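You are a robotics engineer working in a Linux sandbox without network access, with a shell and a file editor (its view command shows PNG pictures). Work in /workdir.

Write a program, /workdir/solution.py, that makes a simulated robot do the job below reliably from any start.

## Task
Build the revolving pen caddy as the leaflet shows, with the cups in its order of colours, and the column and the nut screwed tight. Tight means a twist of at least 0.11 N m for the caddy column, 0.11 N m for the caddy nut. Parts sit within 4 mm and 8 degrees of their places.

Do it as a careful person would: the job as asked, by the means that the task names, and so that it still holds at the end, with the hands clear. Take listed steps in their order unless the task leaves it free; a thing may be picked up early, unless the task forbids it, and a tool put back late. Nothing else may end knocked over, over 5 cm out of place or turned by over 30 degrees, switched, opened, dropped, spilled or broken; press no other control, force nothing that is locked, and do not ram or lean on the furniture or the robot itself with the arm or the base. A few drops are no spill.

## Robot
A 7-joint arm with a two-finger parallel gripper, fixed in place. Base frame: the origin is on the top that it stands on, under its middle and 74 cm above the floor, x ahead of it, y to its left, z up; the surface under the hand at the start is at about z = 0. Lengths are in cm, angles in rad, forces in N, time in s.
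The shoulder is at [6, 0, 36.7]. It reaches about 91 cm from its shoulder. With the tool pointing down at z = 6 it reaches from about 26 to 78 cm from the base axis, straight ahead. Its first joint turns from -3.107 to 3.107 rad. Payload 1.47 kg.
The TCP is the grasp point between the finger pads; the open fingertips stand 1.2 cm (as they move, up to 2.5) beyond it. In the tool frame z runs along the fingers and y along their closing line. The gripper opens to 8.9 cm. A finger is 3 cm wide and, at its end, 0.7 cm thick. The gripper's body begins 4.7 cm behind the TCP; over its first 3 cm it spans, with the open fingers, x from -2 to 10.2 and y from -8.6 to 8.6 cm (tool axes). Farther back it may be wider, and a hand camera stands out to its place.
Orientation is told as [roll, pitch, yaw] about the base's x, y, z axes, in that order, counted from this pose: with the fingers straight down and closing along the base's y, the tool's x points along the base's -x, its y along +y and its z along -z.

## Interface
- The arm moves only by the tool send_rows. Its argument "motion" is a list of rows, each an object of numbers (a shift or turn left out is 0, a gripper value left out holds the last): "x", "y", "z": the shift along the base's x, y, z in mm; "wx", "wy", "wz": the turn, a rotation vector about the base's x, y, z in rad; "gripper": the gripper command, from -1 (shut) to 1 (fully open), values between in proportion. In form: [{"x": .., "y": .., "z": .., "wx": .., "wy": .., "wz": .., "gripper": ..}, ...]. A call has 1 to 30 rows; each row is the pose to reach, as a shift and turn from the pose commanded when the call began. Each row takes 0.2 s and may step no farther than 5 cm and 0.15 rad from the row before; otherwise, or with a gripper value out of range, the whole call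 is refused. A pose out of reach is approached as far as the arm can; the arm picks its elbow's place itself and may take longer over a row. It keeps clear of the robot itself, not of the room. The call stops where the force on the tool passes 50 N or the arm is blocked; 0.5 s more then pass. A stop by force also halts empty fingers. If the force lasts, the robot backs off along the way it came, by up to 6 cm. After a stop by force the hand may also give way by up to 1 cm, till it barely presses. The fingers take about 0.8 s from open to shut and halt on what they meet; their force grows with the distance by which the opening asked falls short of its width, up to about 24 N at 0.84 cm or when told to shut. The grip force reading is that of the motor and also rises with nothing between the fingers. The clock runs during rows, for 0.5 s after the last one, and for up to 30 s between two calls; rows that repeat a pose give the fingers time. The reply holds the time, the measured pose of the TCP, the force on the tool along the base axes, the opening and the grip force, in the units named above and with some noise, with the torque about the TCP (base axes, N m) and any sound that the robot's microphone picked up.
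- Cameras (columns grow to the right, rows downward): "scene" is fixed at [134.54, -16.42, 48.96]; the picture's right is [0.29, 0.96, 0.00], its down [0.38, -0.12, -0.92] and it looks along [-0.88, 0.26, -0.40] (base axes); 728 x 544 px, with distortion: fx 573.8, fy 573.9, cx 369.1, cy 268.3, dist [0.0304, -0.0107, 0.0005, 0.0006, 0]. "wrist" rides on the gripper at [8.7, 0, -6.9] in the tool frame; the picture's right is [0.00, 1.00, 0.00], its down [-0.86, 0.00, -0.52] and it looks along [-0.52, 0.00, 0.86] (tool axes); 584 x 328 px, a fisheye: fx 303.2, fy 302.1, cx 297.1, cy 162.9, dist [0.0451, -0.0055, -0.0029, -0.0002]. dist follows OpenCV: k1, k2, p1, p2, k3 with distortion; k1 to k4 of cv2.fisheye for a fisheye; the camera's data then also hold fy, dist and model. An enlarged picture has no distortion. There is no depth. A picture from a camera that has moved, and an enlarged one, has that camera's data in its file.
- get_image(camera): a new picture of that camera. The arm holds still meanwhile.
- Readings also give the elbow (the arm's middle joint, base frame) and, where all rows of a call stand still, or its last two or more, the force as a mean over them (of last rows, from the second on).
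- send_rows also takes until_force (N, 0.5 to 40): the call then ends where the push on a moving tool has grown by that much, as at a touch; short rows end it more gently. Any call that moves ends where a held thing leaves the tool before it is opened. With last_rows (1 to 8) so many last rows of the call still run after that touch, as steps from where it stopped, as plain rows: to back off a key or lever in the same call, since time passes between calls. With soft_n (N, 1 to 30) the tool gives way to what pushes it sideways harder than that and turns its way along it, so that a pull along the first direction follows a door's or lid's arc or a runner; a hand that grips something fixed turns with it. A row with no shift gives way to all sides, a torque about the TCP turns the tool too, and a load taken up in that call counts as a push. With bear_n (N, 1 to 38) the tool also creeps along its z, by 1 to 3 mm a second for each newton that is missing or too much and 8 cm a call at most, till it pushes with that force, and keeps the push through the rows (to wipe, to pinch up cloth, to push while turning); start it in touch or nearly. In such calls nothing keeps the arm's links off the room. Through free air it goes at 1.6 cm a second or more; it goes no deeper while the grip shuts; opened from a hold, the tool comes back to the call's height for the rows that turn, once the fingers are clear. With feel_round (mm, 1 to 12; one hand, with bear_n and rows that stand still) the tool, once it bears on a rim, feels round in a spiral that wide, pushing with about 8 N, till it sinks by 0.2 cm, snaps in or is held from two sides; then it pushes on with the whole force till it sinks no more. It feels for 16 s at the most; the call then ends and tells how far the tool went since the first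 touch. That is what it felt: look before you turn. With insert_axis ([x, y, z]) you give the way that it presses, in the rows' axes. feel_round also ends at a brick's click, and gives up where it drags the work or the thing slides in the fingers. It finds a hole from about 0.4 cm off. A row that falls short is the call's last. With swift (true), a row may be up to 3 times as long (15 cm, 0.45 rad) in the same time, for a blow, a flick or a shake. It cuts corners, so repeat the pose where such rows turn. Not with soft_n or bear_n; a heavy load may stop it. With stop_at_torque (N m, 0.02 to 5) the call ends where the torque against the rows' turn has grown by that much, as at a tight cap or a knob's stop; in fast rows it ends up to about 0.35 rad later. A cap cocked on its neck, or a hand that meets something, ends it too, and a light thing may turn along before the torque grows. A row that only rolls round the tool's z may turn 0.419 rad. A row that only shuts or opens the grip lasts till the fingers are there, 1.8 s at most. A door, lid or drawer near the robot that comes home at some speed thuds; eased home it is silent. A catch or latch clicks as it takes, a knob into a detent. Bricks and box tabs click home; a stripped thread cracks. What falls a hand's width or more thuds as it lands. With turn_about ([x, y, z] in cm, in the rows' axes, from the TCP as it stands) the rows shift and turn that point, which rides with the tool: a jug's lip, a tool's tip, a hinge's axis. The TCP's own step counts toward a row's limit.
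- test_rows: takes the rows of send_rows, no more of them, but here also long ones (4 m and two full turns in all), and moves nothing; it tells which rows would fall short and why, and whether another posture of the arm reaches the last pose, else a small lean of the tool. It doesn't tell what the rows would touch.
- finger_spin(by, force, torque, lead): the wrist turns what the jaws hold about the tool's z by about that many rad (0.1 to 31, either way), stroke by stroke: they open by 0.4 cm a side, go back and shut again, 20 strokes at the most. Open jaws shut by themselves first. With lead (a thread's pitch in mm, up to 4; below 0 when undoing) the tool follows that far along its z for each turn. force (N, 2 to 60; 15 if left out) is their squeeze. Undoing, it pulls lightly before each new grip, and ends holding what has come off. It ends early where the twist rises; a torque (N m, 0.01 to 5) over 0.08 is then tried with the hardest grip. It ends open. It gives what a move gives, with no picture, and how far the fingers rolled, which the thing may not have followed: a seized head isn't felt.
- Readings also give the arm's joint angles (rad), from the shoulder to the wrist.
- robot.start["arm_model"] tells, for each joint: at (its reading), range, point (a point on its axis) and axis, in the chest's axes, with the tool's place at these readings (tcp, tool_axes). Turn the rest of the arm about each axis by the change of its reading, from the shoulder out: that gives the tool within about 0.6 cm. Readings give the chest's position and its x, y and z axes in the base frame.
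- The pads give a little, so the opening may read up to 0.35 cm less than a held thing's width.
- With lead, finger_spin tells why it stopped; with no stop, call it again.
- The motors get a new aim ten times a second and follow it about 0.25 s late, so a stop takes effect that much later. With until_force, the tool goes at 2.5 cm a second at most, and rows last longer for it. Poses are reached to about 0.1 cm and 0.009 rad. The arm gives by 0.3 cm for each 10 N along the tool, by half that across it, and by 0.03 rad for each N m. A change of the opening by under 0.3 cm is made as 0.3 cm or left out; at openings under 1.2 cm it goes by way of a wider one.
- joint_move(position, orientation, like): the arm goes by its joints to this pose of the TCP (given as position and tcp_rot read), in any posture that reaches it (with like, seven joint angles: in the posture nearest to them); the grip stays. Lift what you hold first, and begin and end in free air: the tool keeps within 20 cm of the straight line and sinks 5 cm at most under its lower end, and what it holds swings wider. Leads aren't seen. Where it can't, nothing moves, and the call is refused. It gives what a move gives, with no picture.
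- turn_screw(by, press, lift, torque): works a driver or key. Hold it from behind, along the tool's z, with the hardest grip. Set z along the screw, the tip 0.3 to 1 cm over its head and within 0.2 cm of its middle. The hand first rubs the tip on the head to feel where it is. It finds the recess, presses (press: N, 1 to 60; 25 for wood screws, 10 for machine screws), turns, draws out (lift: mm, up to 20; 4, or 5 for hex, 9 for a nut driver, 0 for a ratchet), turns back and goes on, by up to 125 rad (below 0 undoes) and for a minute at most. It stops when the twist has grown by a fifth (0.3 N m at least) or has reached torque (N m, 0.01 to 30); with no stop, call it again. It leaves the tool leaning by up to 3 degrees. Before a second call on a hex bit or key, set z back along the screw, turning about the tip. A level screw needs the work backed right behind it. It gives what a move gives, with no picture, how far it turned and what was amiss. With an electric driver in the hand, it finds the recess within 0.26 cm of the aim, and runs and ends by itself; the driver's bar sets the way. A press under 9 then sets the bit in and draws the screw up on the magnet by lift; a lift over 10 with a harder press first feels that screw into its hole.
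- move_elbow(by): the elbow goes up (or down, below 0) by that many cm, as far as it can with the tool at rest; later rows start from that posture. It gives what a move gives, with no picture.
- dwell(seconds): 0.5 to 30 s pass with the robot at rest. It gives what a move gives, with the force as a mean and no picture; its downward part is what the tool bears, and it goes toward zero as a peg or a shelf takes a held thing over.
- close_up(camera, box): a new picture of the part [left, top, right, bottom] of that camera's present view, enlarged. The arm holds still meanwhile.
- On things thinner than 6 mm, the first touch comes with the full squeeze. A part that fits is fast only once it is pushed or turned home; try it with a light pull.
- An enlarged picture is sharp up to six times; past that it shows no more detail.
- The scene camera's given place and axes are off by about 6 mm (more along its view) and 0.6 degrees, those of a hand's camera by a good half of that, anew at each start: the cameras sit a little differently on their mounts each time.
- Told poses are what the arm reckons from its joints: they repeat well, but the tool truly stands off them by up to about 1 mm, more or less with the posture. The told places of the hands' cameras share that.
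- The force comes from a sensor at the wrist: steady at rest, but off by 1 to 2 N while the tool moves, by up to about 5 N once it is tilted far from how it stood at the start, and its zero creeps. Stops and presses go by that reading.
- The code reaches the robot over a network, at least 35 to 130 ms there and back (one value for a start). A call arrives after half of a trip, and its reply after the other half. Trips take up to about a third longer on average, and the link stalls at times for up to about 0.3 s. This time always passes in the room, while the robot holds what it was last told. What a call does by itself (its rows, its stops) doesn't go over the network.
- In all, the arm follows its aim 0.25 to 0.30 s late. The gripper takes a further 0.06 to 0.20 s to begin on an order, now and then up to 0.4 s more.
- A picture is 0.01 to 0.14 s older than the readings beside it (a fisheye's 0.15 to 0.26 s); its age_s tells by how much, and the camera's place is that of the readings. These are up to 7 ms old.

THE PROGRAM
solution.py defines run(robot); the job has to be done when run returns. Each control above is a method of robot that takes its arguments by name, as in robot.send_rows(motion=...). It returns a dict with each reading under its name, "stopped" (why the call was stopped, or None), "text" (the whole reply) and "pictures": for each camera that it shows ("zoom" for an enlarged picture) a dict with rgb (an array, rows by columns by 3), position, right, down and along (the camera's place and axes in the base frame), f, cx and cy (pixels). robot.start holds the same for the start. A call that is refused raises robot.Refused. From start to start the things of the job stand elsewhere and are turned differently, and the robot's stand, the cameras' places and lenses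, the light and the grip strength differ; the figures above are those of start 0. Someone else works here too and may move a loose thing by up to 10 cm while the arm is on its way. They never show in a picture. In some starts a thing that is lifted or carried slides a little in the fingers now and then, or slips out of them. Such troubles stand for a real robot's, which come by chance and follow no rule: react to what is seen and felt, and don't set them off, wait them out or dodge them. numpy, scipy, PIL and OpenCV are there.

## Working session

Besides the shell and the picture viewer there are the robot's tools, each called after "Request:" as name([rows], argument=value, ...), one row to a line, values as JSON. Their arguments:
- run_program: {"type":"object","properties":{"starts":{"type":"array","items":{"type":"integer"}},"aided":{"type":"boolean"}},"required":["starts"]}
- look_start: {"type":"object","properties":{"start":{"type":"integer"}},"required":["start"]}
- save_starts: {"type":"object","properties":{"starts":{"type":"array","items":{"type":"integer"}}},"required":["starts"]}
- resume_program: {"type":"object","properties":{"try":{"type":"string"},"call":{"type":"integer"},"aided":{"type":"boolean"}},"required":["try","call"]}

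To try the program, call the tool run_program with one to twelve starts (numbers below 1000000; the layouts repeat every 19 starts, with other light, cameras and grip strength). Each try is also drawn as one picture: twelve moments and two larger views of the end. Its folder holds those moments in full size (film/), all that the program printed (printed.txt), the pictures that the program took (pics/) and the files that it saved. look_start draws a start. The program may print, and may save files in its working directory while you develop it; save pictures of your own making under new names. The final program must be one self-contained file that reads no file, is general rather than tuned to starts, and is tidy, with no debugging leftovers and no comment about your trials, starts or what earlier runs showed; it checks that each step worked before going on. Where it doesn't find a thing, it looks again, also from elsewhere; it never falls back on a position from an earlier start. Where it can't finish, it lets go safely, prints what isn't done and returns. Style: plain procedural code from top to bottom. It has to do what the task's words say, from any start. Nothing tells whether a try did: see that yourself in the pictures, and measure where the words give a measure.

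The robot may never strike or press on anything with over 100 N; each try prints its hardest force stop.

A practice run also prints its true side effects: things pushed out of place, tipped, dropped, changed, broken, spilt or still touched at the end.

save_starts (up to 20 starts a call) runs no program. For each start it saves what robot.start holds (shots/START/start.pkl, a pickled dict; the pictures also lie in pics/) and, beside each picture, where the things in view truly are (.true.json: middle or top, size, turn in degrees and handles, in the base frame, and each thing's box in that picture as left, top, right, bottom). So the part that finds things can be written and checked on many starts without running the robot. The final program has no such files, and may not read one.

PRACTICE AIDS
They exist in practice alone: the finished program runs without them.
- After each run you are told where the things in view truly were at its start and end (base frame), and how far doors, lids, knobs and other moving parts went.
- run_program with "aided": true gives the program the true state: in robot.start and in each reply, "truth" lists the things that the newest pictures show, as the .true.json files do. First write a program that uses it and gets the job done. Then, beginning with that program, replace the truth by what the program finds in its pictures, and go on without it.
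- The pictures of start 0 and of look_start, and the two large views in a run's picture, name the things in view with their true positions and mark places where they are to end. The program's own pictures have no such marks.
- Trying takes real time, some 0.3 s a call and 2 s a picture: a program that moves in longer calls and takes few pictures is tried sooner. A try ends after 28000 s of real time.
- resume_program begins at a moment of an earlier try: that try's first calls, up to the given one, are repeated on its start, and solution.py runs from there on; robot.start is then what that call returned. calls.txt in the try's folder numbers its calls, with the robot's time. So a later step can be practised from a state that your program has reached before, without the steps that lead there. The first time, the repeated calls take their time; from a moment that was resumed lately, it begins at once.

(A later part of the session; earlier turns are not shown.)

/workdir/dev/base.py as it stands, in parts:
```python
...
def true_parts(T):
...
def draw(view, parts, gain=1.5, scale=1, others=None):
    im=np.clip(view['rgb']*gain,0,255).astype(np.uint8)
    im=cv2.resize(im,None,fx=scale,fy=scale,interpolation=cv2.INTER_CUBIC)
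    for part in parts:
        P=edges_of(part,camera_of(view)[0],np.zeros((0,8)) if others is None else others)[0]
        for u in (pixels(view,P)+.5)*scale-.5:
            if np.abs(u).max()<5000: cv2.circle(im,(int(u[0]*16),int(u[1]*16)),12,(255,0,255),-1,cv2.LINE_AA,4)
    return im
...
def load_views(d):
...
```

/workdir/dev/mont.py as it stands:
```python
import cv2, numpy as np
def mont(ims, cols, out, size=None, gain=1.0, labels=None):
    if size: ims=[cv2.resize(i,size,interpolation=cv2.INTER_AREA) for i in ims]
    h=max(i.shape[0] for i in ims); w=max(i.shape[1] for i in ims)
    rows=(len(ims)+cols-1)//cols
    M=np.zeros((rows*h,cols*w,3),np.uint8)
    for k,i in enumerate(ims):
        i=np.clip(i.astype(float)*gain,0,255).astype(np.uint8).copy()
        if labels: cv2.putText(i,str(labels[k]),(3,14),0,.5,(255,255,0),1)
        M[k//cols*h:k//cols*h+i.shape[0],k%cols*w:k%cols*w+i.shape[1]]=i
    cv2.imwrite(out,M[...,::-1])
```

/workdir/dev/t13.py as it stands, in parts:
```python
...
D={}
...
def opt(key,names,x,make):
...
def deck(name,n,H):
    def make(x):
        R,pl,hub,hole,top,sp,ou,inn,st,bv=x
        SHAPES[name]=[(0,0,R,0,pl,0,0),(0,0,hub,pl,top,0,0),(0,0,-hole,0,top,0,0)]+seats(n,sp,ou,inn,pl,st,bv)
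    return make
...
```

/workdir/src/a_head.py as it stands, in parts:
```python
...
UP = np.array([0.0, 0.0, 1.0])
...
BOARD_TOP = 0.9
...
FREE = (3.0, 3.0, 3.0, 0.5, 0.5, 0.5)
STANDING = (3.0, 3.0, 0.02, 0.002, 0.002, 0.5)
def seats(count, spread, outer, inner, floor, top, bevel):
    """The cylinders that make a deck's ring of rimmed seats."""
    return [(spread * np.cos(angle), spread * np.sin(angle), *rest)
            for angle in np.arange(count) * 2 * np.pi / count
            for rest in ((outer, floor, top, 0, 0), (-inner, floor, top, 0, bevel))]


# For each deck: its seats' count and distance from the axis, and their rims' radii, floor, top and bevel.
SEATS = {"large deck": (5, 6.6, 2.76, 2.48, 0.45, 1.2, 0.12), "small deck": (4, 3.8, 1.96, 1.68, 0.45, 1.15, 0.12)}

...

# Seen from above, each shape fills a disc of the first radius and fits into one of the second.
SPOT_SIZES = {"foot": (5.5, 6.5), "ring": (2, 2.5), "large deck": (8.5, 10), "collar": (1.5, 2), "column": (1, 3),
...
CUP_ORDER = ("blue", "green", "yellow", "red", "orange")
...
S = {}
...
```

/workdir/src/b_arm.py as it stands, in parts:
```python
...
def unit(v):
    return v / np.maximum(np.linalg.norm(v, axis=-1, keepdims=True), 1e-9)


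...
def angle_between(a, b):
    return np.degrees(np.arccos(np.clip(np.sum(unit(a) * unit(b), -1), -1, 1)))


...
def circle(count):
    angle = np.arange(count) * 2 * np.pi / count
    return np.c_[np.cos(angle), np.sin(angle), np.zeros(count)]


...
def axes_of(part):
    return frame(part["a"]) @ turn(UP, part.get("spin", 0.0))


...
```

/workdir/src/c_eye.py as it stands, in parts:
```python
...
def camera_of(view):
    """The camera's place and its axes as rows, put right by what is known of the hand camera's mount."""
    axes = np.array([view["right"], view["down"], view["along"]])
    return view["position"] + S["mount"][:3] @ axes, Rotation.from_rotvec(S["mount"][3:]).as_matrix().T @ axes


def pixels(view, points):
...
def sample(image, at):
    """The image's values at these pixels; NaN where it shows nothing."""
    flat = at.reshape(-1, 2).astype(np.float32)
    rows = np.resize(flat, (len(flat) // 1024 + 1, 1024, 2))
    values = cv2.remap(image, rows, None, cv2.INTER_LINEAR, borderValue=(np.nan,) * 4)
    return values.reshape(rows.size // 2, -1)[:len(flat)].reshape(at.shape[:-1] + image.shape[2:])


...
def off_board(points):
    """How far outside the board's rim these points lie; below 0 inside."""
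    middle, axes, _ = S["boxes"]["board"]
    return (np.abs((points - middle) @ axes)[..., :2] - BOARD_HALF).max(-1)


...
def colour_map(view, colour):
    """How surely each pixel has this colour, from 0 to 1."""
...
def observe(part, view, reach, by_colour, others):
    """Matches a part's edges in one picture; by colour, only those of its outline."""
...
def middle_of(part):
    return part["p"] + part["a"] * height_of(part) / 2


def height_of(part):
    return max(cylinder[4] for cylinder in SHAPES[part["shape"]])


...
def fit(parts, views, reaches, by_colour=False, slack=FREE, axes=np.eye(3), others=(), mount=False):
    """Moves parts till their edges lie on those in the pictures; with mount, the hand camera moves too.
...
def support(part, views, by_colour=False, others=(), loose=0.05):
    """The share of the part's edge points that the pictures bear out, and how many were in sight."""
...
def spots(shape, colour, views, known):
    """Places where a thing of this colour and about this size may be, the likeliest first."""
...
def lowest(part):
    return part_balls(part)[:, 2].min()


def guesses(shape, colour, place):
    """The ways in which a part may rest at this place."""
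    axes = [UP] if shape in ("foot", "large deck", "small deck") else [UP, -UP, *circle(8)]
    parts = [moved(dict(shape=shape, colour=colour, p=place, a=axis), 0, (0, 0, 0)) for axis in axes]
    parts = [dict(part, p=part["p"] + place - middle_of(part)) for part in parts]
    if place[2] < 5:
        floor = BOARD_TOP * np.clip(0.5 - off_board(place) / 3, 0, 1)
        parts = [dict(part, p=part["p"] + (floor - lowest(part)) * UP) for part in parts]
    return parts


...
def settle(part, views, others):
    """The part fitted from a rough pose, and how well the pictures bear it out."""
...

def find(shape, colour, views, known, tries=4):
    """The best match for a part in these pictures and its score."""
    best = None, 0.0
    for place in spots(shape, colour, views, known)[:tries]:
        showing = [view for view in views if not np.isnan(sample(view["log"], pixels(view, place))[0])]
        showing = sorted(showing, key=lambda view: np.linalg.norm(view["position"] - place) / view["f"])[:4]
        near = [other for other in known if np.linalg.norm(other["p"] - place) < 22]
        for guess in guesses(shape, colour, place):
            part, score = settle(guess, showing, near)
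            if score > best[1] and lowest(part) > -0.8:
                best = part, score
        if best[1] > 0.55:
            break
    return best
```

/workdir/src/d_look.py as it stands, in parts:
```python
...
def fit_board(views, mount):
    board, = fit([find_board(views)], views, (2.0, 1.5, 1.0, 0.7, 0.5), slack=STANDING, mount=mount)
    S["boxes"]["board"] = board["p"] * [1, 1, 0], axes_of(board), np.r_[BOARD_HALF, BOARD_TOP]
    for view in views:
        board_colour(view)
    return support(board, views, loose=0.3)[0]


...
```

View /workdir/dev/a.png

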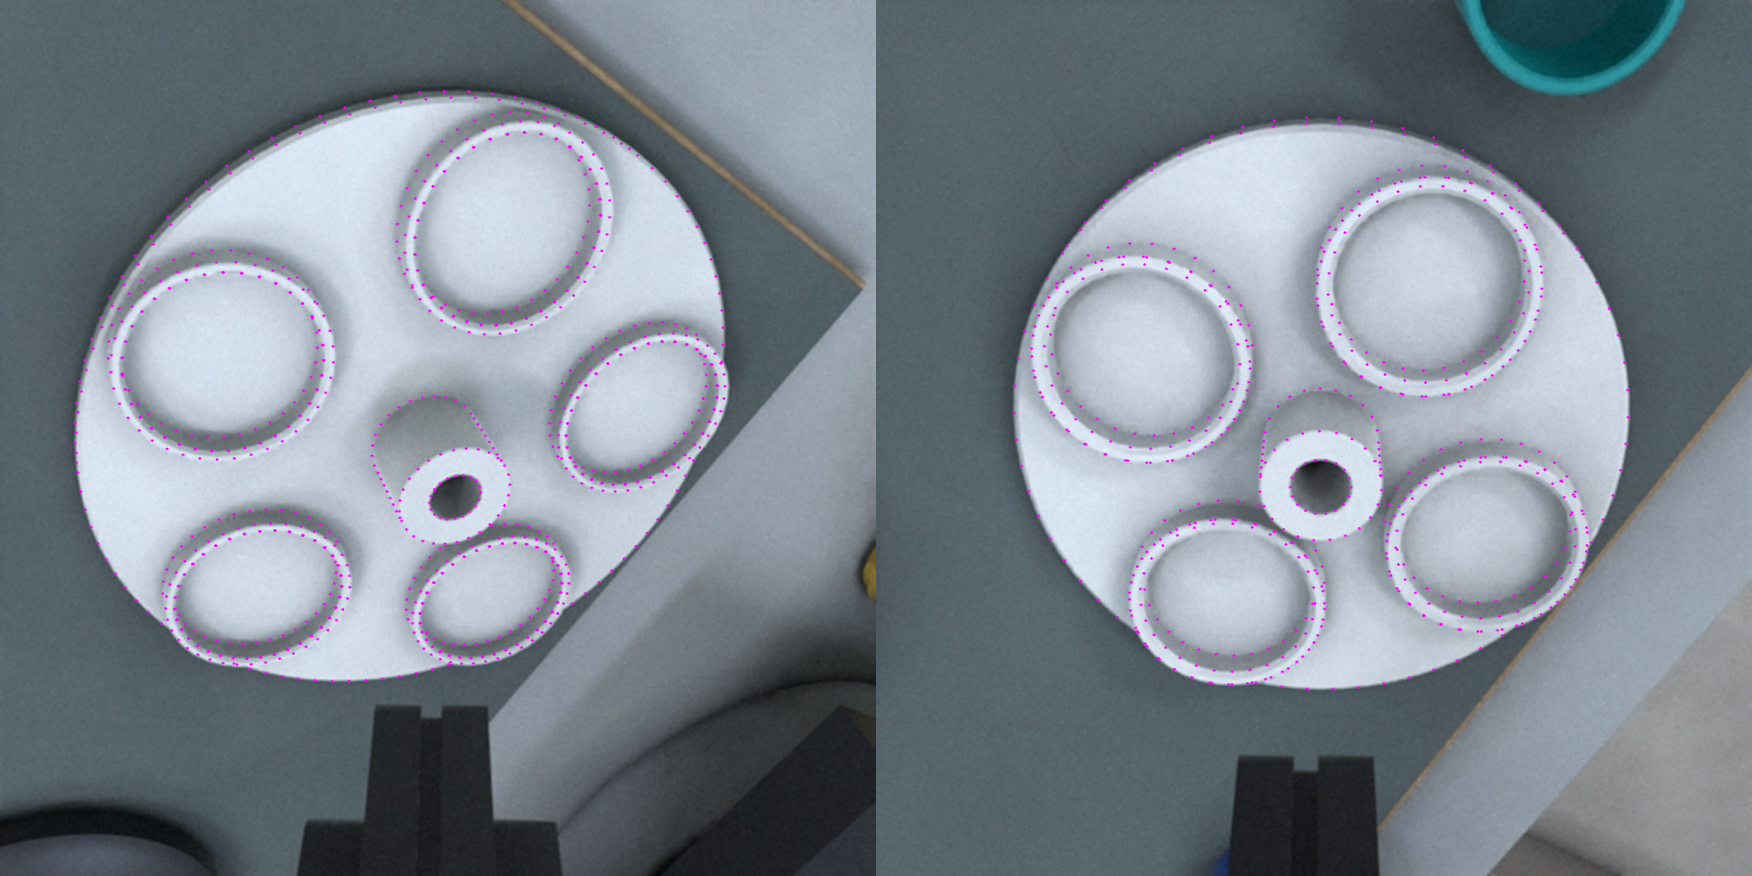

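```bash
cd /workdir && cat dev/t12.py && python - <<'E'
import cv2
im=cv2.imread('dev/a.png'); c=im[240:480,90:360]; d=im[160:420,1290:1570]
import numpy as np
cv2.imwrite('dev/b.png',np.hstack([cv2.resize(c,(810,720),interpolation=cv2.INTER_CUBIC),cv2.resize(d,(775,720),interpolation=cv2.INTER_CUBIC)]))
E
```

```text
exec(open('dev/base.py').read())
def prep(s):
    survey,G,T=load_views(f'009_start{s}'); fit_board(survey,True)
    parts={}
    for k,(t,vs) in G.items():
        q=true_parts([t])[0]
        if q['tilt']>5:
            q=max((settle(g,vs,[]) for g in guesses(q['shape'],q['colour'],q['c'])),key=lambda r:r[1])[0]
        elif q['shape'] in SEATS: q=best_spin(q,vs)
        parts[k]=q
    up=[k for k in parts if G[k][0].get('tilt',0)<3 and 'column' not in k and 'foot' not in k]
    V=sum([G[k][1] for k in up],[])
    R=fit([parts[k] for k in up],V,(.8,.6,.4,.3,.2,.12,.1),slack=STANDING,mount=True)
    parts.update(zip(up,R)); print(s,'mount',S['mount'][:3],np.degrees(S['mount'][3:]))
    for k in parts:
        if k not in up: parts[k],=fit([parts[k]],G[k][1],(.5,.3,.2,.12,.1),slack=STANDING if G[k][0].get('tilt',0)<3 else FREE)
        print('  ',k,middle_of(parts[k])-G[k][0]['centre'],round(support(parts[k],G[k][1])[0],2),end=';')
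    print()
    return parts,G
def hough(part,vs,centres,rr,zz):
    acc=np.zeros((len(zz),len(rr))); cnt=acc+1e-3
    A=axes_of(part); own=cylinders_of([part],True)
    for v in vs:
        eye=camera_of(v)[0]; im=cv2.GaussianBlur(np.log(v['rgb'].astype(np.float32)+12),(0,0),.8)
        for c in centres:
            for sp in circle(72):
                P=part['p']+(np.r_[c,0]+rr[None,:,None]*sp+zz[:,None,None]*UP)@A.T
                N=unit(np.cross(P-eye,A@np.cross(UP,sp))); e=np.linalg.norm(P-eye,axis=-1,keepdims=True)/v['f']*.7
                g=np.linalg.norm(sample(im,pixels(v,P+e*N))-sample(im,pixels(v,P-e*N)),axis=-1)
                vis=(thickness(own,eye,P.reshape(-1,3)).reshape(g.shape)<.3)&~np.isnan(g)
                acc+=np.where(vis,g/(g+.15),0); cnt+=vis
    return acc/np.maximum(cnt,20*len(vs)),cnt
if __name__=='__main__':
    spec={'seatL':('large deck',2.2,3.2,0,1.6),'hubL':('large deck',.5,2,2.2,3.7),'rimL':('large deck',9,10,-.3,.9),'seatS':('small deck',1.3,2.3,0,1.6),'hubS':('small deck',.3,1.5,1.5,2.9),'rimS':('small deck',5.3,6.3,-.3,.9),
      'ring':('bearing ring',.5,2.4,-.2,1.5),'collar':('brass collar',.4,1.7,-.2,1.3),'foottop':('caddy foot',0.05,1,6.6,8.6),'footrim':('caddy foot',5.6,6.6,-.3,1.4),'coltop':('caddy column',0.05,1.4,7,11.2),'cuptop':('blue pen cup',1.9,2.8,7.5,8.4),'cupbot':('blue pen cup',1.9,2.8,-.3,.6),'nut':('caddy nut',.1,1.8,-.3,4)}
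    H={}
    for s in (1,6,17):
        parts,G=prep(s)
        for n,(k,r0,r1,z0,z1) in spec.items():
            rr=np.arange(r0,r1,.02); zz=np.arange(z0,z1,.02); q=parts[k]
            cs=[(0,0)] if 'seat' not in n else [c[:2] for c in SHAPES[q['shape']][3::2]]
            H[n]=H.get(n,0)+hough(q,G[k][1],cs,rr,zz)[0]
    ims=[]
    for n,(k,r0,r1,z0,z1) in spec.items():
        h=H[n]; h=(h-h.min())/(h.max()-h.min()); K=4 if len(h)<110 else 2
        im=cv2.applyColorMap(np.uint8(255*cv2.resize(h,None,fx=K,fy=K)),cv2.COLORMAP_INFERNO)[...,::-1].copy()
        f=lambda r,z:(int((r-r0)/.02*K+K/2),int((z-z0)/.02*K+K/2))
        for r in np.arange(0,10,.5):
            for z in np.arange(-.5,12,.5): cv2.drawMarker(im,f(r,z),(0,255,255),0,5)
        for x,y,r,lo,hi in SHAPES[NAMES[k][0]]:
            if ('seat' in n)==(x!=0 or y!=0):
                for z in (lo,hi): cv2.circle(im,f(abs(r),z),4,(0,255,0),1)
        ims.append(im[::-1]); 
        from scipy.ndimage import maximum_filter
        pk=np.argwhere((h==maximum_filter(h,7))&(h>.3)); pk=sorted(pk,key=lambda i:-h[tuple(i)])[:7]
        print(n,[(round(r0+.02*j,2),round(z0+.02*i,2),round(float(h[i,j]),1)) for i,j in np.array(pk).tolist()])
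    mont(ims,5,'dev/a.png',labels=list(spec))
```

```bash
cd /workdir && cat > dev/t14.py <<'E'
src=open('dev/t13.py').read().split("nm='R plate")[0]
exec(src)
nm='R plate hub hole top spread outer inner stop bevel'
for init in ([9.5,.48,1.6,.74,3.2,6.62,2.75,2.5,1.27,.15],[9.5,.48,1.6,.74,3.2,6.62,2.73,2.54,1.25,.08]):
    opt('large deck',nm,init,deck('large deck',5,3.2))
import cv2
S['mount']=D[1][2]; parts,G,_=D[1]
a=draw(G['large deck'][1][0],[parts['large deck']],1.2,5)[800:1600,300:1200]
b=cv2.resize(np.clip(G['large deck'][1][0]['rgb']*1.2,0,255).astype(np.uint8),None,fx=5,fy=5,interpolation=cv2.INTER_CUBIC)[800:1600,300:1200]
mont([a,b],2,'dev/a.png')
for s in (7,9,11,13):
    try:
        survey,G,T=load_views(f'009_start{s}'); print(s,list(G))
    except Exception as e: print(s,e)
E
time python dev/t14.py
```

```text
1 mount [ 0.15  0.04 -0.11] [ 0.14  0.07 -0.04]
   bearing ring [ 0.09  0.08 -0.02] 0.76;   large deck [0.1  0.09 0.02] 0.54;   brass collar [ 0.09  0.06 -0.04] 0.79;   small deck [0.08 0.07 0.01] 0.5;   green pen cup [-0.02  0.01 -0.11] 0.67;   blue pen cup [ 0.04  0.06 -0.02] 0.8;   caddy column [ 0.04  0.05 -0.06] 0.67;   caddy nut [ 0.    0.03 -0.02] 0.57;   caddy foot [ 0.06  0.11 -0.03] 0.61;
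6 mount [ 0.28  0.19 -0.41] [ 0.47  0.06 -0.14]
   bearing ring [ 0.08 -0.13 -0.04] 0.8;   large deck [ 0.09 -0.14  0.03] 0.55;   brass collar [ 0.07 -0.14 -0.03] 0.84;   small deck [ 0.06 -0.13 -0.01] 0.51;   blue pen cup [ 0.08 -0.1  -0.01] 0.83;   caddy column [ 0.04 -0.1  -0.05] 0.68;   caddy nut [ 0.03 -0.09 -0.01] 0.62;   caddy foot [ 0.05 -0.13 -0.03] 0.67;
17 mount [-0.43  0.17 -0.06] [ 0.06  0.12 -0.31]
   bearing ring [0.03 0.06 0.01] 0.77;   large deck [-0.    0.04  0.02] 0.58;   brass collar [-0.01  0.   -0.03] 0.81;   small deck [0.01 0.01 0.02] 0.52;   blue pen cup [ 0.04  0.04 -0.02] 0.86;   caddy column [ 0.02  0.03 -0.05] 0.68;   caddy nut [-0.18  0.24 -0.91] 0.28;   caddy foot [ 0.01  0.04 -0.02] 0.68;
large deck 0.539 {'R': 9.52, 'plate': 0.45, 'hub': 1.58, 'hole': 0.73, 'top': 3.13, 'spread': 6.62, 'outer': 2.74, 'inner': 2.5, 'stop': 1.21, 'bevel': 0.24}
large deck 0.519 {'R': 9.52, 'plate': 0.46, 'hub': 1.58, 'hole': 0.73, 'top': 3.13, 'spread': 6.62, 'outer': 2.74, 'inner': 2.46, 'stop': 1.2, 'bevel': 0.06}
7 [Errno 2] No such file or directory: '/workdir/runs/009_start7/log.pkl'
9 ['brass collar', 'clip pot[15. -9.]', 'clip pot[ 8. -3.]', 'caddy nut', 'caddy foot']
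11 ['clip pot[ 5. 20.]', 'clip pot[ 2. 22.]', 'caddy nut', 'caddy foot']
13 ['red pen cup', 'clip pot[17.  4.]', 'clip pot[17. 14.]', 'caddy nut', 'caddy foot']
real	0m31.706s
user	0m33.057s
sys	0m0.333s
```

```bash
cd /workdir && python - <<'E'
s=open('src/a_head.py').read()
a=s.index('SEATS = {'); b=s.index('# Seen from above')
s=s[:a]+'''SEATS = {"large deck": (5, 6.62, 2.74, 2.5, 0.46, 1.2, 0.22), "small deck": (4, 3.7, 1.94, 1.72, 0.46, 1.22, 0.2)}

# Each shape is a list of cylinders: x, y, radius (below 0 for a hole), low and high end, and the ends' bevels.
SHAPES = {
    "board": [(0, 0, 0, 0, BOARD_TOP, 0, 0)],
    "foot": [(0, 0, 6.2, 0, 1.17, 0, 0), (0, 0, 0.7, 0.9, 7.15, 0, 0.12), (0, 0, 0.29, 7.0, 8.23, 0, 0.09)],
    "ring": [(0, 0, 2.1, 0, 1.18, 0, 0), (0, 0, -0.75, 0, 1.18, 0.14, 0.14)],
    "large deck": [(0, 0, 9.51, 0, 0.46, 0, 0), (0, 0, 1.58, 0.46, 3.16, 0, 0), (0, 0, -0.73, 0, 3.16, 0, 0)]
    + seats(*SEATS["large deck"]),
    "collar": [(0, 0, 1.39, 0, 0.98, 0, 0), (0, 0, -0.74, 0, 0.98, 0.12, 0.12)],
    "column": [(0, 0, 1.1, 0, 7.6, 0, 0), (0, 0, 0.5, 7.6, 9.95, 0, 0.1), (0, 0, 0.3, 9.95, 11.0, 0, 0.11)],
    "cup": [(0, 0, 2.4, 0, 7.99, 0.17, 0), (0, 0, -2.17, 0.4, 7.99, 0, 0)],
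    "small deck": [(0, 0, 5.8, 0, 0.46, 0, 0), (0, 0, 1.09, 0.46, 2.38, 0, 0), (0, 0, -0.54, 0, 2.38, 0, 0)]
    + seats(*SEATS["small deck"]),
    "nut": [(0, 0, 0.89, 0, 1.81, 0, 0), (0, 0, 1.52, 1.81, 3.7, 0.2, 0.3)],
    "pot": [(0, 0, 1.6, 0, 3.0, 0.15, 0), (0, 0, -1.4, 0.3, 3.0, 0, 0)],
}

'''+s[b:]
open('src/a_head.py','w').write(s)
E
cat > dev/t15.py <<'E'
exec(open('dev/base.py').read())
D=[]
for s in (9,11,13):
    survey,G,T=load_views(f'009_start{s}'); fit_board(survey,True)
    t,vs=G['caddy foot']; f,=fit(true_parts([t]),vs,(.8,.6,.4,.3,.2,.12,.1),slack=STANDING,mount=True)
    for k,(t,vs) in G.items():
        if 'pot' in k:
            q=true_parts([t])[0]
            R=sorted((settle(g,vs,[]) for g in guesses(q['shape'],q['colour'],q['c'])),key=lambda r:-r[1])
            print(s,k,t.get('tilt'),t['size'],[round(r[1],2) for r in R],middle_of(R[0][0])-q['c'],R[0][0]['a'])
            D.append([R[0][0],vs,S['mount'].copy()])
def total(refit=False):
    tot=0
    for d in D:
        S['mount']=d[2]
        if refit: d[0]=fit([d[0]],d[1],(.15,.1,.1))[0]
        for v in d[1]:
            o=observe(d[0],v,.15,False,np.zeros((0,8))); tot+=np.mean(o[3]*np.exp(-(o[2]/.045)**2))/12
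    return tot
def make(x): SHAPES['pot']=[(0,0,x[0],0,x[1],x[2],0),(0,0,-x[3],x[4],x[1],0,0)]
x=np.array([1.6,3,.15,1.4,.3])
for it in range(4):
    make(x); total(True)
    for i in range(len(x)):
        ds=np.array([-.09,-.06,-.03,0,.03,.06,.09])/(1 if it<2 else 2.5); sc=[]
        for d in ds: y=x.copy(); y[i]+=d; make(y); sc.append(total())
        x[i]+=ds[int(np.argmax(sc))]
make(x); print(x,total(True))
ims=[]
for d in D: S['mount']=d[2]; ims+=[draw(v,[d[0]],1.3,.6) for v in d[1]]
mont(ims,4,'dev/a.png')
E
python dev/t15.py; grep -i nut /tmp/all.txt | head -20
```

```text
9 clip pot[15. -9.] 90 [3.2, 3.2, 3.0] [np.float64(0.72), np.float64(0.6), np.float64(0.53), np.float64(0.39), np.float64(0.35), np.float64(0.33), np.float64(0.28), np.float64(0.28), np.float64(0.19), np.float64(0.17)] [-0.   -0.08 -0.05] [0.64 0.77 0.  ]
9 clip pot[ 8. -3.] 90 [3.2, 3.2, 3.0] [np.float64(0.72), np.float64(0.72), np.float64(0.67), np.float64(0.67), np.float64(0.49), np.float64(0.45), np.float64(0.44), np.float64(0.41), np.float64(0.23), np.float64(0.2)] [-0.01 -0.06  0.  ] [0.66 0.75 0.01]
11 clip pot[ 5. 20.] 30 [3.2, 3.2, 3.0] [np.float64(0.78), np.float64(0.77), np.float64(0.46), np.float64(0.46), np.float64(0.45), np.float64(0.44), np.float64(0.42), np.float64(0.4), np.float64(0.39), np.float64(0.33)] [ 0.06 -0.11  0.05] [-0.34 -0.35 -0.87]
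11 clip pot[ 2. 22.] 90 [3.2, 3.2, 3.0] [np.float64(0.7), np.float64(0.7), np.float64(0.59), np.float64(0.59), np.float64(0.42), np.float64(0.42), np.float64(0.36), np.float64(0.34), np.float64(0.2), np.float64(0.19)] [ 0.07 -0.13 -0.09] [-0.73  0.68 -0.01]
13 clip pot[17.  4.] 19 [3.2, 3.2, 3.0] [np.float64(0.77), np.float64(0.68), np.float64(0.4), np.float64(0.4), np.float64(0.39), np.float64(0.39), np.float64(0.37), np.float64(0.33), np.float64(0.3), np.float64(0.3)] [ 0.04  0.05 -0.04] [0.33 0.04 0.94]
13 clip pot[17. 14.] 90 [3.2, 3.2, 3.0] [np.float64(0.7), np.float64(0.69), np.float64(0.57), np.float64(0.57), np.float64(0.47), np.float64(0.38), np.float64(0.38), np.float64(0.36), np.float64(0.31), np.float64(0.29)] [ 0.02  0.05 -0.05] [ 1.   -0.09 -0.01]
[1.59 2.97 0.19 1.37 0.37] 0.7574654905827848
   caddy nut [57.8, 3.5, 2.4] [3.0, 3.0, 3.7] -131.0 TILT 90 
   caddy nut [26.8, 26.6, 2.4] [3.0, 3.0, 3.7] 159.0 TILT 90 
   caddy nut [21.9, 23.9, 2.4]  124.0 TILT 90 
   caddy nut [33.0, 25.3, 2.4]  65.0 TILT 90 
   caddy nut [38.0, 34.3, 2.4]  -161.0 TILT 90 
   caddy nut [16.3, 52.8, 2.4]  -161.0 TILT 90 
   caddy nut [38.7, 2.1, 2.4]  -56.0 TILT 90 
   caddy nut [35.2, 35.1, 2.4]  111.0 TILT 90 
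   caddy nut [40.3, 5.3, 2.4]  -168.0 TILT 90 
   caddy nut [-3.1, -22.6, 1.5]  138.0 TILT 90 
   caddy nut [12.5, 23.1, 1.5]  172.0 TILT 90 
   caddy nut [16.5, 43.6, 2.4]  -31.0 TILT 90 
   caddy nut [52.0, 39.3, 2.4]  -34.0 TILT 90 
   caddy nut [39.1, 14.9, 2.4]  96.0 TILT 90 
   caddy nut [13.9, -22.8, 2.4]  -132.0 TILT 90 
   caddy nut [21.0, 4.5, 2.4]  125.0 TILT 90 
   caddy nut [42.5, 18.8, 2.4]  146.0 TILT 90 
   caddy nut [20.3, 12.9, 2.4]  -60.0 TILT 90 
   caddy nut [28.2, 44.6, 1.7]  90.0 TILT 99 
```

View /workdir/dev/a.png

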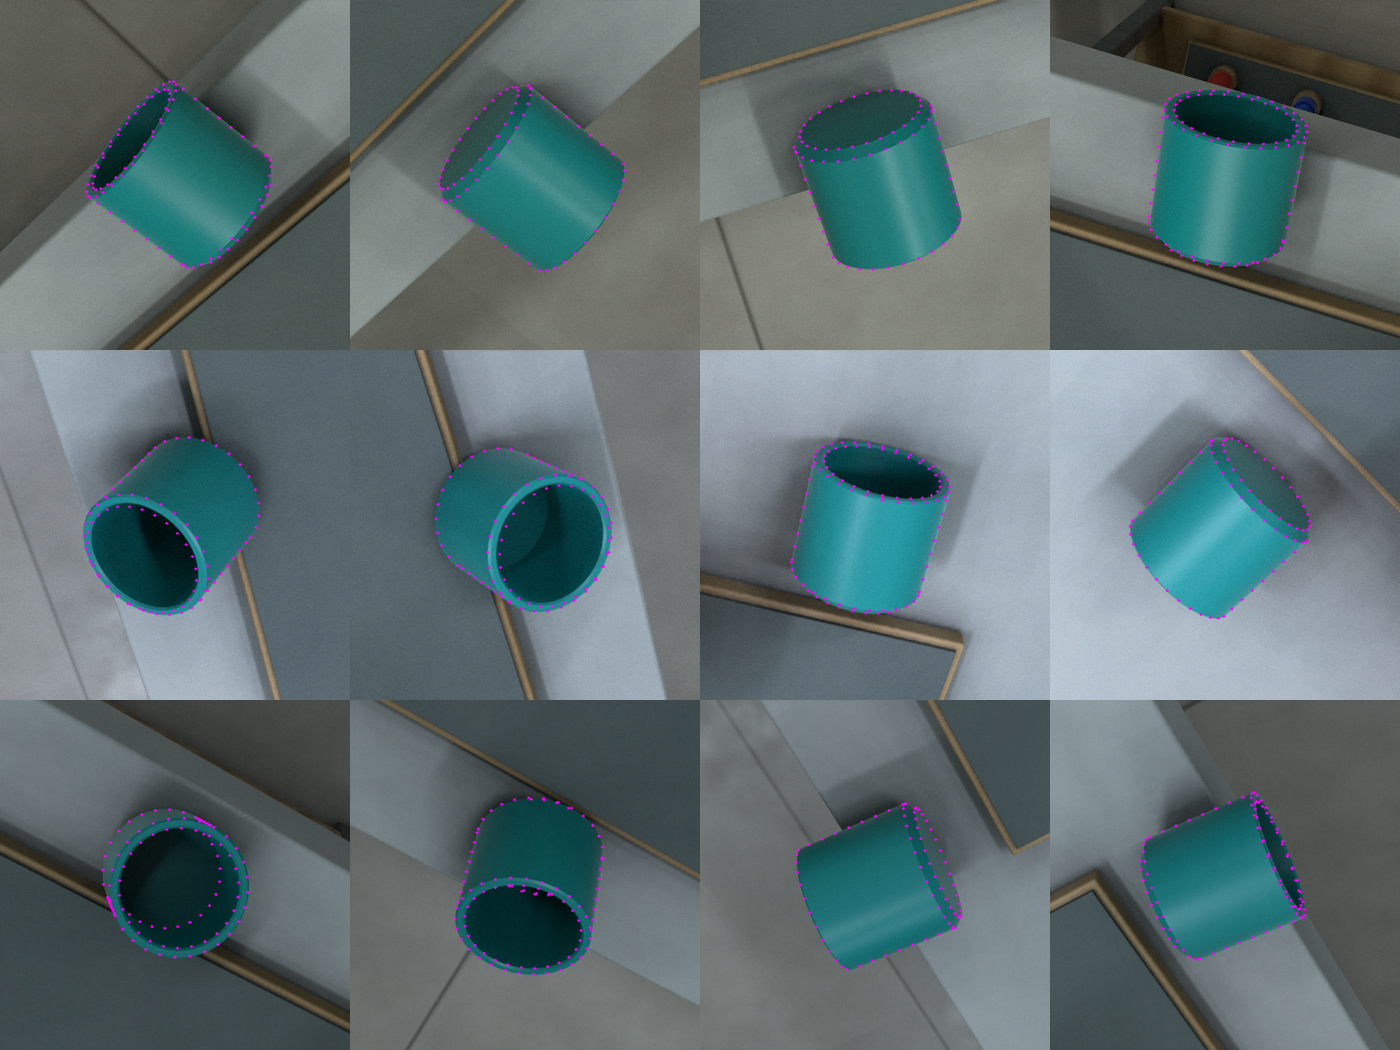

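```bash
cd /workdir && sed -i 's/"pot": \[(0, 0, 1.6, 0, 3.0, 0.15, 0), (0, 0, -1.4, 0.3, 3.0, 0, 0)\]/"pot": [(0, 0, 1.6, 0, 2.98, 0.19, 0), (0, 0, -1.37, 0.38, 2.98, 0, 0)]/' src/a_head.py && python - <<'E'
s=open('src/c_eye.py').read()
a=s.index('def guesses(')
s=s[:a]+'''def flipped(part):
    return dict(part, p=2 * middle_of(part) - part["p"], a=-part["a"])


def guesses(shape, colour, place):
    """The ways in which a part may rest at this place."""
    sides = circle(8)[:8 if shape in ("nut", "column") else 4]
    axes = [UP] if shape == "foot" or shape in SEATS else [UP, *sides] + [-UP] * (shape == "nut")
    parts = [dict(shape=shape, colour=colour, p=place, a=axis) for axis in axes]
    parts = [dict(part, p=2 * place - middle_of(part)) for part in parts]
    if place[2] < 5:
        floor = BOARD_TOP * np.clip(0.5 - off_board(place) / 3, 0, 1)
        parts = [dict(part, p=part["p"] + (floor - lowest(part)) * UP) for part in parts]
    return parts


def best_spin(part, views, others=()):
    """The deck turned so that its seats lie on those in the pictures."""
    count = SEATS[part["shape"]][0]
    turned = [dict(part, spin=spin) for spin in np.arange(0, 2 * np.pi / count, 0.06)]
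    return max(turned, key=lambda deck: support(deck, views, others=others, loose=0.15)[0])


def open_end(part, views):
    """How surely the top of a cup or pot is its open end, which is darker within than on its rim."""
    outer, inner = (abs(cylinder[2]) for cylinder in SHAPES[part["shape"]])
    spokes, evidence = circle(24) @ axes_of(part).T, 0.0
    for view, end in itertools.product(views, (-1, 1)):
        middle = middle_of(part) + end * part["a"] * height_of(part) / 2
        sight = camera_of(view)[0] - middle
        rim, disc = (np.median(sample(view["log"], pixels(view, middle + radius * spokes)).mean(1))
                     for radius in ((outer + inner) / 2, 0.6 * inner))
        weight = np.clip(3 * end * unit(sight) @ part["a"] - 0.4, 0, 1) * min(1, view["f"] / np.linalg.norm(sight) / 30) ** 2
        evidence += end * weight * np.nan_to_num(np.clip(rim - disc - 0.1, -0.2, 0.3))
    return evidence


def settle(part, views, others):
    """The part fitted from a rough pose, and how well the pictures bear it out."""
    slack = STANDING if part["shape"] == "foot" else FREE
    part, = fit([part], views, (1.6, 1.2, 0.8, 0.5, 0.3), True, slack, others=others)
    if part["shape"] in SEATS:
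        part = best_spin(part, views, others)
    part, = fit([part], views, (0.3, 0.2), False, slack, others=others)
    if part["shape"] in ("cup", "pot") and open_end(part, views) + 0.03 * part["a"][2] < 0:
        part = flipped(part)
    if part["shape"] in ("ring", "collar") and part["a"][2] < 0:
        part = flipped(part)
    part, = fit([part], views, (0.15, 0.1), False, slack, others=others)
    return part, (support(part, views, True, others)[0] + support(part, views, False, others)[0]) / 2


'''+s[s.index('def find(shape'):]
open('src/c_eye.py','w').write(s)
E
cat > dev/t16.py <<'E'
exec(open('dev/base.py').read())
KIT=[('cup',c) for c in CUP_ORDER]+[('ring','blue')]+[('pot','teal')]*4+[('large deck','white'),('small deck','white'),('collar','brass'),('nut','dark')]
for s in map(int,sys.argv[1:]):
    V,G,T=load_views(f'009_start{s}'); fit_board(V,True); P=true_parts(T); t=time.time()
    m0=S['mount'].copy()
    foot,sc=find('foot','dark',V,[]); Z=G['caddy foot'][1]
    foot,=fit([foot],Z,(.8,.6,.4,.3,.2,.12,.1),slack=STANDING,mount=True); m1=S['mount'].copy()
    S['parts']=[foot]; print(s,'foot',round(sc,2),foot['p']-[p for p in P if p['shape']=='foot'][0]['p'])
    for sh,col in KIT:
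        part,score=find(sh,col,V,S['parts'])
        if part is None: print(sh,col,'NONE',end=';'); continue
        S['parts'].append(part)
        q=min([p for p in P if (p['shape'],p['colour'])==(sh,col)],key=lambda p:np.linalg.norm(p['c']-middle_of(part)))
        e=np.linalg.norm(middle_of(part)-q['c']); ti=angle_between(part['a'],UP)
        bad=e>.6 or abs(ti-q['tilt'])>12
        print(' %s %.2f'%(sh[:3]+col[0],score)+(' e%.1f t%.0f/%.0f <<<'%(e,ti,q['tilt']) if bad else ''),end=';')
    up=[p for p in S['parts'] if p['a'][2]>.99 and abs(p['p'][2]-.9)<.5]
    up=[dict(p,a=UP,p=np.r_[p['p'][:2],.9]) for p in up]
    fit(up,V+Z,(.3,.2,.12,.1),slack=STANDING,mount=True); m2=S['mount'].copy()
    print('\n  ',*[np.r_[m[:3],np.degrees(m[3:])] for m in (m0,m1,m2)],round(time.time()-t))
E
(python dev/t16.py 1 6 17 0 2 3 > /tmp/o1.txt &  python dev/t16.py 5 9 11 13 14 18 > /tmp/o2.txt; wait); cat /tmp/o1.txt /tmp/o2.txt
```

```text
1 foot 0.62 [0.06 0.13 0.12]
 cupb 0.66; cupg 0.16 e2.1 t88/90 <<<; cupy 0.55; cupr 0.58; cupo 0.56 e0.7 t3/0 <<<; rinb 0.77; pott 0.62; pott 0.65; pott 0.66; pott 0.38 e0.1 t78/0 <<<; larw 0.60; smaw 0.63; colb 0.64 e0.7 t20/0 <<<; nutd 0.61;
   [ 0.28  0.16 -0.66  0.09 -0.21 -0.15] [ 0.23  0.11 -0.15  0.12 -0.2   0.21] [ 0.16 -0.   -0.06 -0.01  0.01 -0.14] 8
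6 foot 0.61 [ 0.06 -0.13  0.06]
 cupb 0.65; cupg 0.56; cupy 0.64; cupr 0.54; cupo 0.58 e0.6 t1/0 <<<; rinb 0.80; pott 0.69; pott 0.65; pott 0.65; pott 0.70 e0.6 t5/0 <<<; larw 0.67; smaw 0.62; colb 0.72 e0.6 t36/0 <<<; nutd 0.64;
   [ 0.32  0.01 -0.97  0.12  0.09 -0.08] [ 0.26  0.17 -0.43  0.36  0.13 -0.13] [ 0.21  0.07 -0.4   0.18  0.22 -0.1 ] 7
17 foot 0.58 [0.   0.04 0.09]
 cupb 0.64; cupg 0.63; cupy 0.66; cupr 0.60; cupo 0.64; rinb 0.76; pott 0.66; pott 0.58; pott 0.56; pott 0.59; larw 0.62; smaw 0.61; colb 0.78; nutd 0.63;
   [-0.04  0.09 -0.55 -0.15 -0.12 -0.1 ] [-0.41  0.22 -0.1   0.04  0.07 -0.26] [-0.47  0.07 -0.06 -0.19  0.24 -0.31] 9
0 foot 0.63 [-0.01 -0.12  0.06]
 cupb 0.69; cupg 0.66; cupy 0.62; cupr 0.59; cupo 0.68; rinb 0.76; pott 0.68; pott 0.70 e0.6 t4/0 <<<; pott 0.69; pott 0.75 e1.0 t4/0 <<<; larw 0.62; smaw 0.68; colb 0.82; nutd 0.68 e0.9 t90/90 <<<;
   [-0.17  0.2   0.47  0.05 -0.3   0.05] [-0.33  0.29  0.94  0.33 -0.12  0.01] [-0.36  0.14  0.97  0.04 -0.04  0.08] 8
2 foot 0.64 [-0.01 -0.06  0.12]
 cupb 0.63; cupg 0.29 e2.4 t86/0 <<<; cupy 0.67; cupr 0.56; cupo 0.65; rinb 0.68; pott 0.67; pott 0.63; pott 0.65; pott 0.67; larw 0.62; smaw 0.63; colb 0.72; nutd 0.66;
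   [ 0.    0.06 -0.71  0.14 -0.43  0.33] [-0.24  0.06 -0.26  0.33 -0.   -0.  ] [-0.19 -0.11 -0.18  0.04 -0.17  0.31] 7
3 foot 0.53 [-0.05  0.11  0.07]
 cupb 0.72; cupg 0.18 e9.9 t82/90 <<<; cupy 0.61; cupr 0.56; cupo 0.57; rinb 0.77; pott 0.63 e1.0 t5/0 <<<; pott 0.63; pott 0.66 e0.8 t5/0 <<<; pott 0.59 e0.9 t3/0 <<<; larw 0.62; smaw 0.61; colb 0.83; nutd 0.63;
   [-0.23  0.14 -0.49  0.29  0.07  0.05] [-0.11  0.01  0.04  0.37  0.06 -0.05] [-0.13 -0.12  0.1   0.15  0.13  0.02] 7
5 foot 0.49 [-0.    0.12  0.09]
 cupb 0.70; cupg 0.30 e2.0 t41/0 <<<; cupy 0.71; cupr 0.60; cupo 0.65; rinb 0.82; pott 0.68; pott 0.72; pott 0.71; pott 0.68; larw 0.68; smaw 0.68; colb 0.79; nutd 0.62;
   [-0.07 -0.09 -0.82 -0.3   0.2  -0.48] [ 0.23 -0.03 -0.31 -0.04  0.03 -0.23] [ 0.19 -0.15 -0.29 -0.27  0.14 -0.51] 6
9 foot 0.59 [-0.04 -0.06  0.1 ]
 cupb 0.64; cupg 0.58; cupy 0.70; cupr 0.55; cupo 0.55; rinb 0.76; pott 0.75; pott 0.69; pott 0.67; pott 0.70; larw 0.66; smaw 0.67; colb 0.73 e0.2 t37/22 <<<; nutd 0.58 e0.2 t77/90 <<<;
   [ 0.06 -0.17  0.05 -0.26  0.12  0.17] [ 0.06  0.02  0.55  0.08  0.03 -0.06] [ 0.03 -0.14  0.6  -0.21  0.09  0.11] 8
11 foot 0.49 [ 0.01 -0.14  0.09]
 cupb 0.64; cupg 0.54 e0.6 t2/0 <<<; cupy 0.59; cupr 0.61; cupo 0.53; rinb 0.77; pott 0.64; pott 0.70 e0.4 t74/90 <<<; pott 0.66; pott 0.59; larw 0.62; smaw 0.63; colb 0.83; nutd 0.46;
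   [-0.17 -0.18 -0.73 -0.02 -0.34  0.1 ] [-0.16  0.   -0.18  0.31 -0.06 -0.14] [-0.06 -0.1  -0.1   0.14 -0.28  0.01] 10
13 foot 0.6 [ 0.1  -0.04  0.13]
 cupb 0.63; cupg 0.21 e5.7 t50/0 <<<; cupy 0.62; cupr 0.28 e28.1 t11/90 <<<; cupo 0.57; rinb 0.80; pott 0.66; pott 0.67; pott 0.68; pott 0.68; larw 0.66; smaw 0.67; colb 0.82; nutd 0.64;
   [ 0.37  0.25 -1.3  -0.39  0.07 -0.22] [ 0.3   0.23 -0.79 -0.28  0.24 -0.12] [ 0.27  0.1  -0.71 -0.46  0.32 -0.13] 9
14 foot 0.59 [ 0.   -0.09  0.08]
 cupb 0.58; cupg 0.57; cupy 0.59; cupr 0.53; cupo 0.60 e0.6 t2/0 <<<; rinb 0.85; pott 0.71; pott 0.60; pott 0.66; pott 0.61; larw 0.67; smaw 0.66; colb 0.84 e0.3 t13/0 <<<; nutd 0.52;
   [-0.17 -0.03  0.13  0.39  0.43  0.41] [-0.1   0.23  0.63  0.77  0.32  0.18] [-0.12  0.07  0.74  0.49  0.35  0.41] 8
18 foot 0.55 [-0.07 -0.01  0.1 ]
 cupb 0.69; cupg 0.59; cupy 0.57; cupr 0.27 e46.0 t41/90 <<<; cupo 0.62; rinb 0.68; pott 0.61 e0.8 t7/0 <<<; pott 0.60; pott 0.57; pott 0.65 e0.6 t6/0 <<<; larw 0.60; smaw 0.57; colb 0.66 e0.2 t45/31 <<<; nutd 0.61 e1.0 t178/99 <<<;
   [ 0.73  0.34 -0.07 -0.21  0.34  0.34] [ 0.54  0.27  0.39 -0.06  0.49  0.09] [ 0.48  0.13  0.5  -0.32  0.61  0.37] 8
```

```bash
cd /workdir && cat > dev/t17.py <<'E'
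exec(open('dev/base.py').read())
ims=[]
for s,col in ((1,'green'),(2,'green'),(3,'green'),(5,'green'),(13,'green'),(13,'red'),(18,'red')):
    V,G,T=load_views(f'009_start{s}'); fit_board(V,True); P=true_parts(T)
    q=[p for p in P if p['colour']==col][0]; print(s,col,q['c'],spots('cup',col,V,[])[:3])
    n=0
    for v in V[::-1]:
        u=pixels(v,q['c'])
        if np.isnan(sample(v['log'],u)[0]) or n==3: continue
        cm=colour_map(v,col); x,y=u.astype(int); n+=1
        pad=lambda im:cv2.copyMakeBorder(im,60,60,60,60,0)[y+10:y+110,x+10:x+110]
        t=v['tint'][y-2:y+3,x-2:x+3].mean(); print('    ',np.angle(t,True).round(),np.abs(t).round(2),end='')
        ims+=[cv2.resize(pad(np.clip(v['rgb']*1.5,0,255).astype(np.uint8)),None,fx=2,fy=2),cv2.resize(pad(np.dstack([np.uint8(np.nan_to_num(cm,nan=.2)*255)]*3)),None,fx=2,fy=2)]
    print()
    ims+=[np.zeros((200,200,3),np.uint8)]*(6-2*n)
mont(ims,6,'dev/a.png')
E
python dev/t17.py
```

```text
1 green [43.9 50.   2.4] [array([44.05, 51.61,  1.71])]
     146.0 0.58     143.0 0.52
2 green [27.8 39.3  4.9] [array([27.65, 42.41,  3.99]), array([27.16, 46.41,  1.69])]
     136.0 0.22     102.0 0.57
3 green [46.4 50.3  2.4] [array([47.06, 50.68,  1.69])]
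     146.0 0.67     144.0 0.57
5 green [ 1.3 50.6  4.9] [array([ 0.18, 50.48,  1.77])]
     136.0 0.32
13 green [35.8 41.9  4.9] [array([36.69, 43.42,  1.72])]
     133.0 0.37     128.0 0.28
13 red [27.3 50.6  2.4] [array([26.68, 48.9 ,  1.7 ]), array([-4.35, 56.32,  3.93])]
     -0.0 0.93
18 red [49.9 50.5  2.4] [array([50.47, 51.45,  1.64]), array([ 4.96, 42.5 ,  1.68]), array([-9.04, 39.52,  1.69])]
     1.0 1.02     1.0 1.21     0.0 0.97
```

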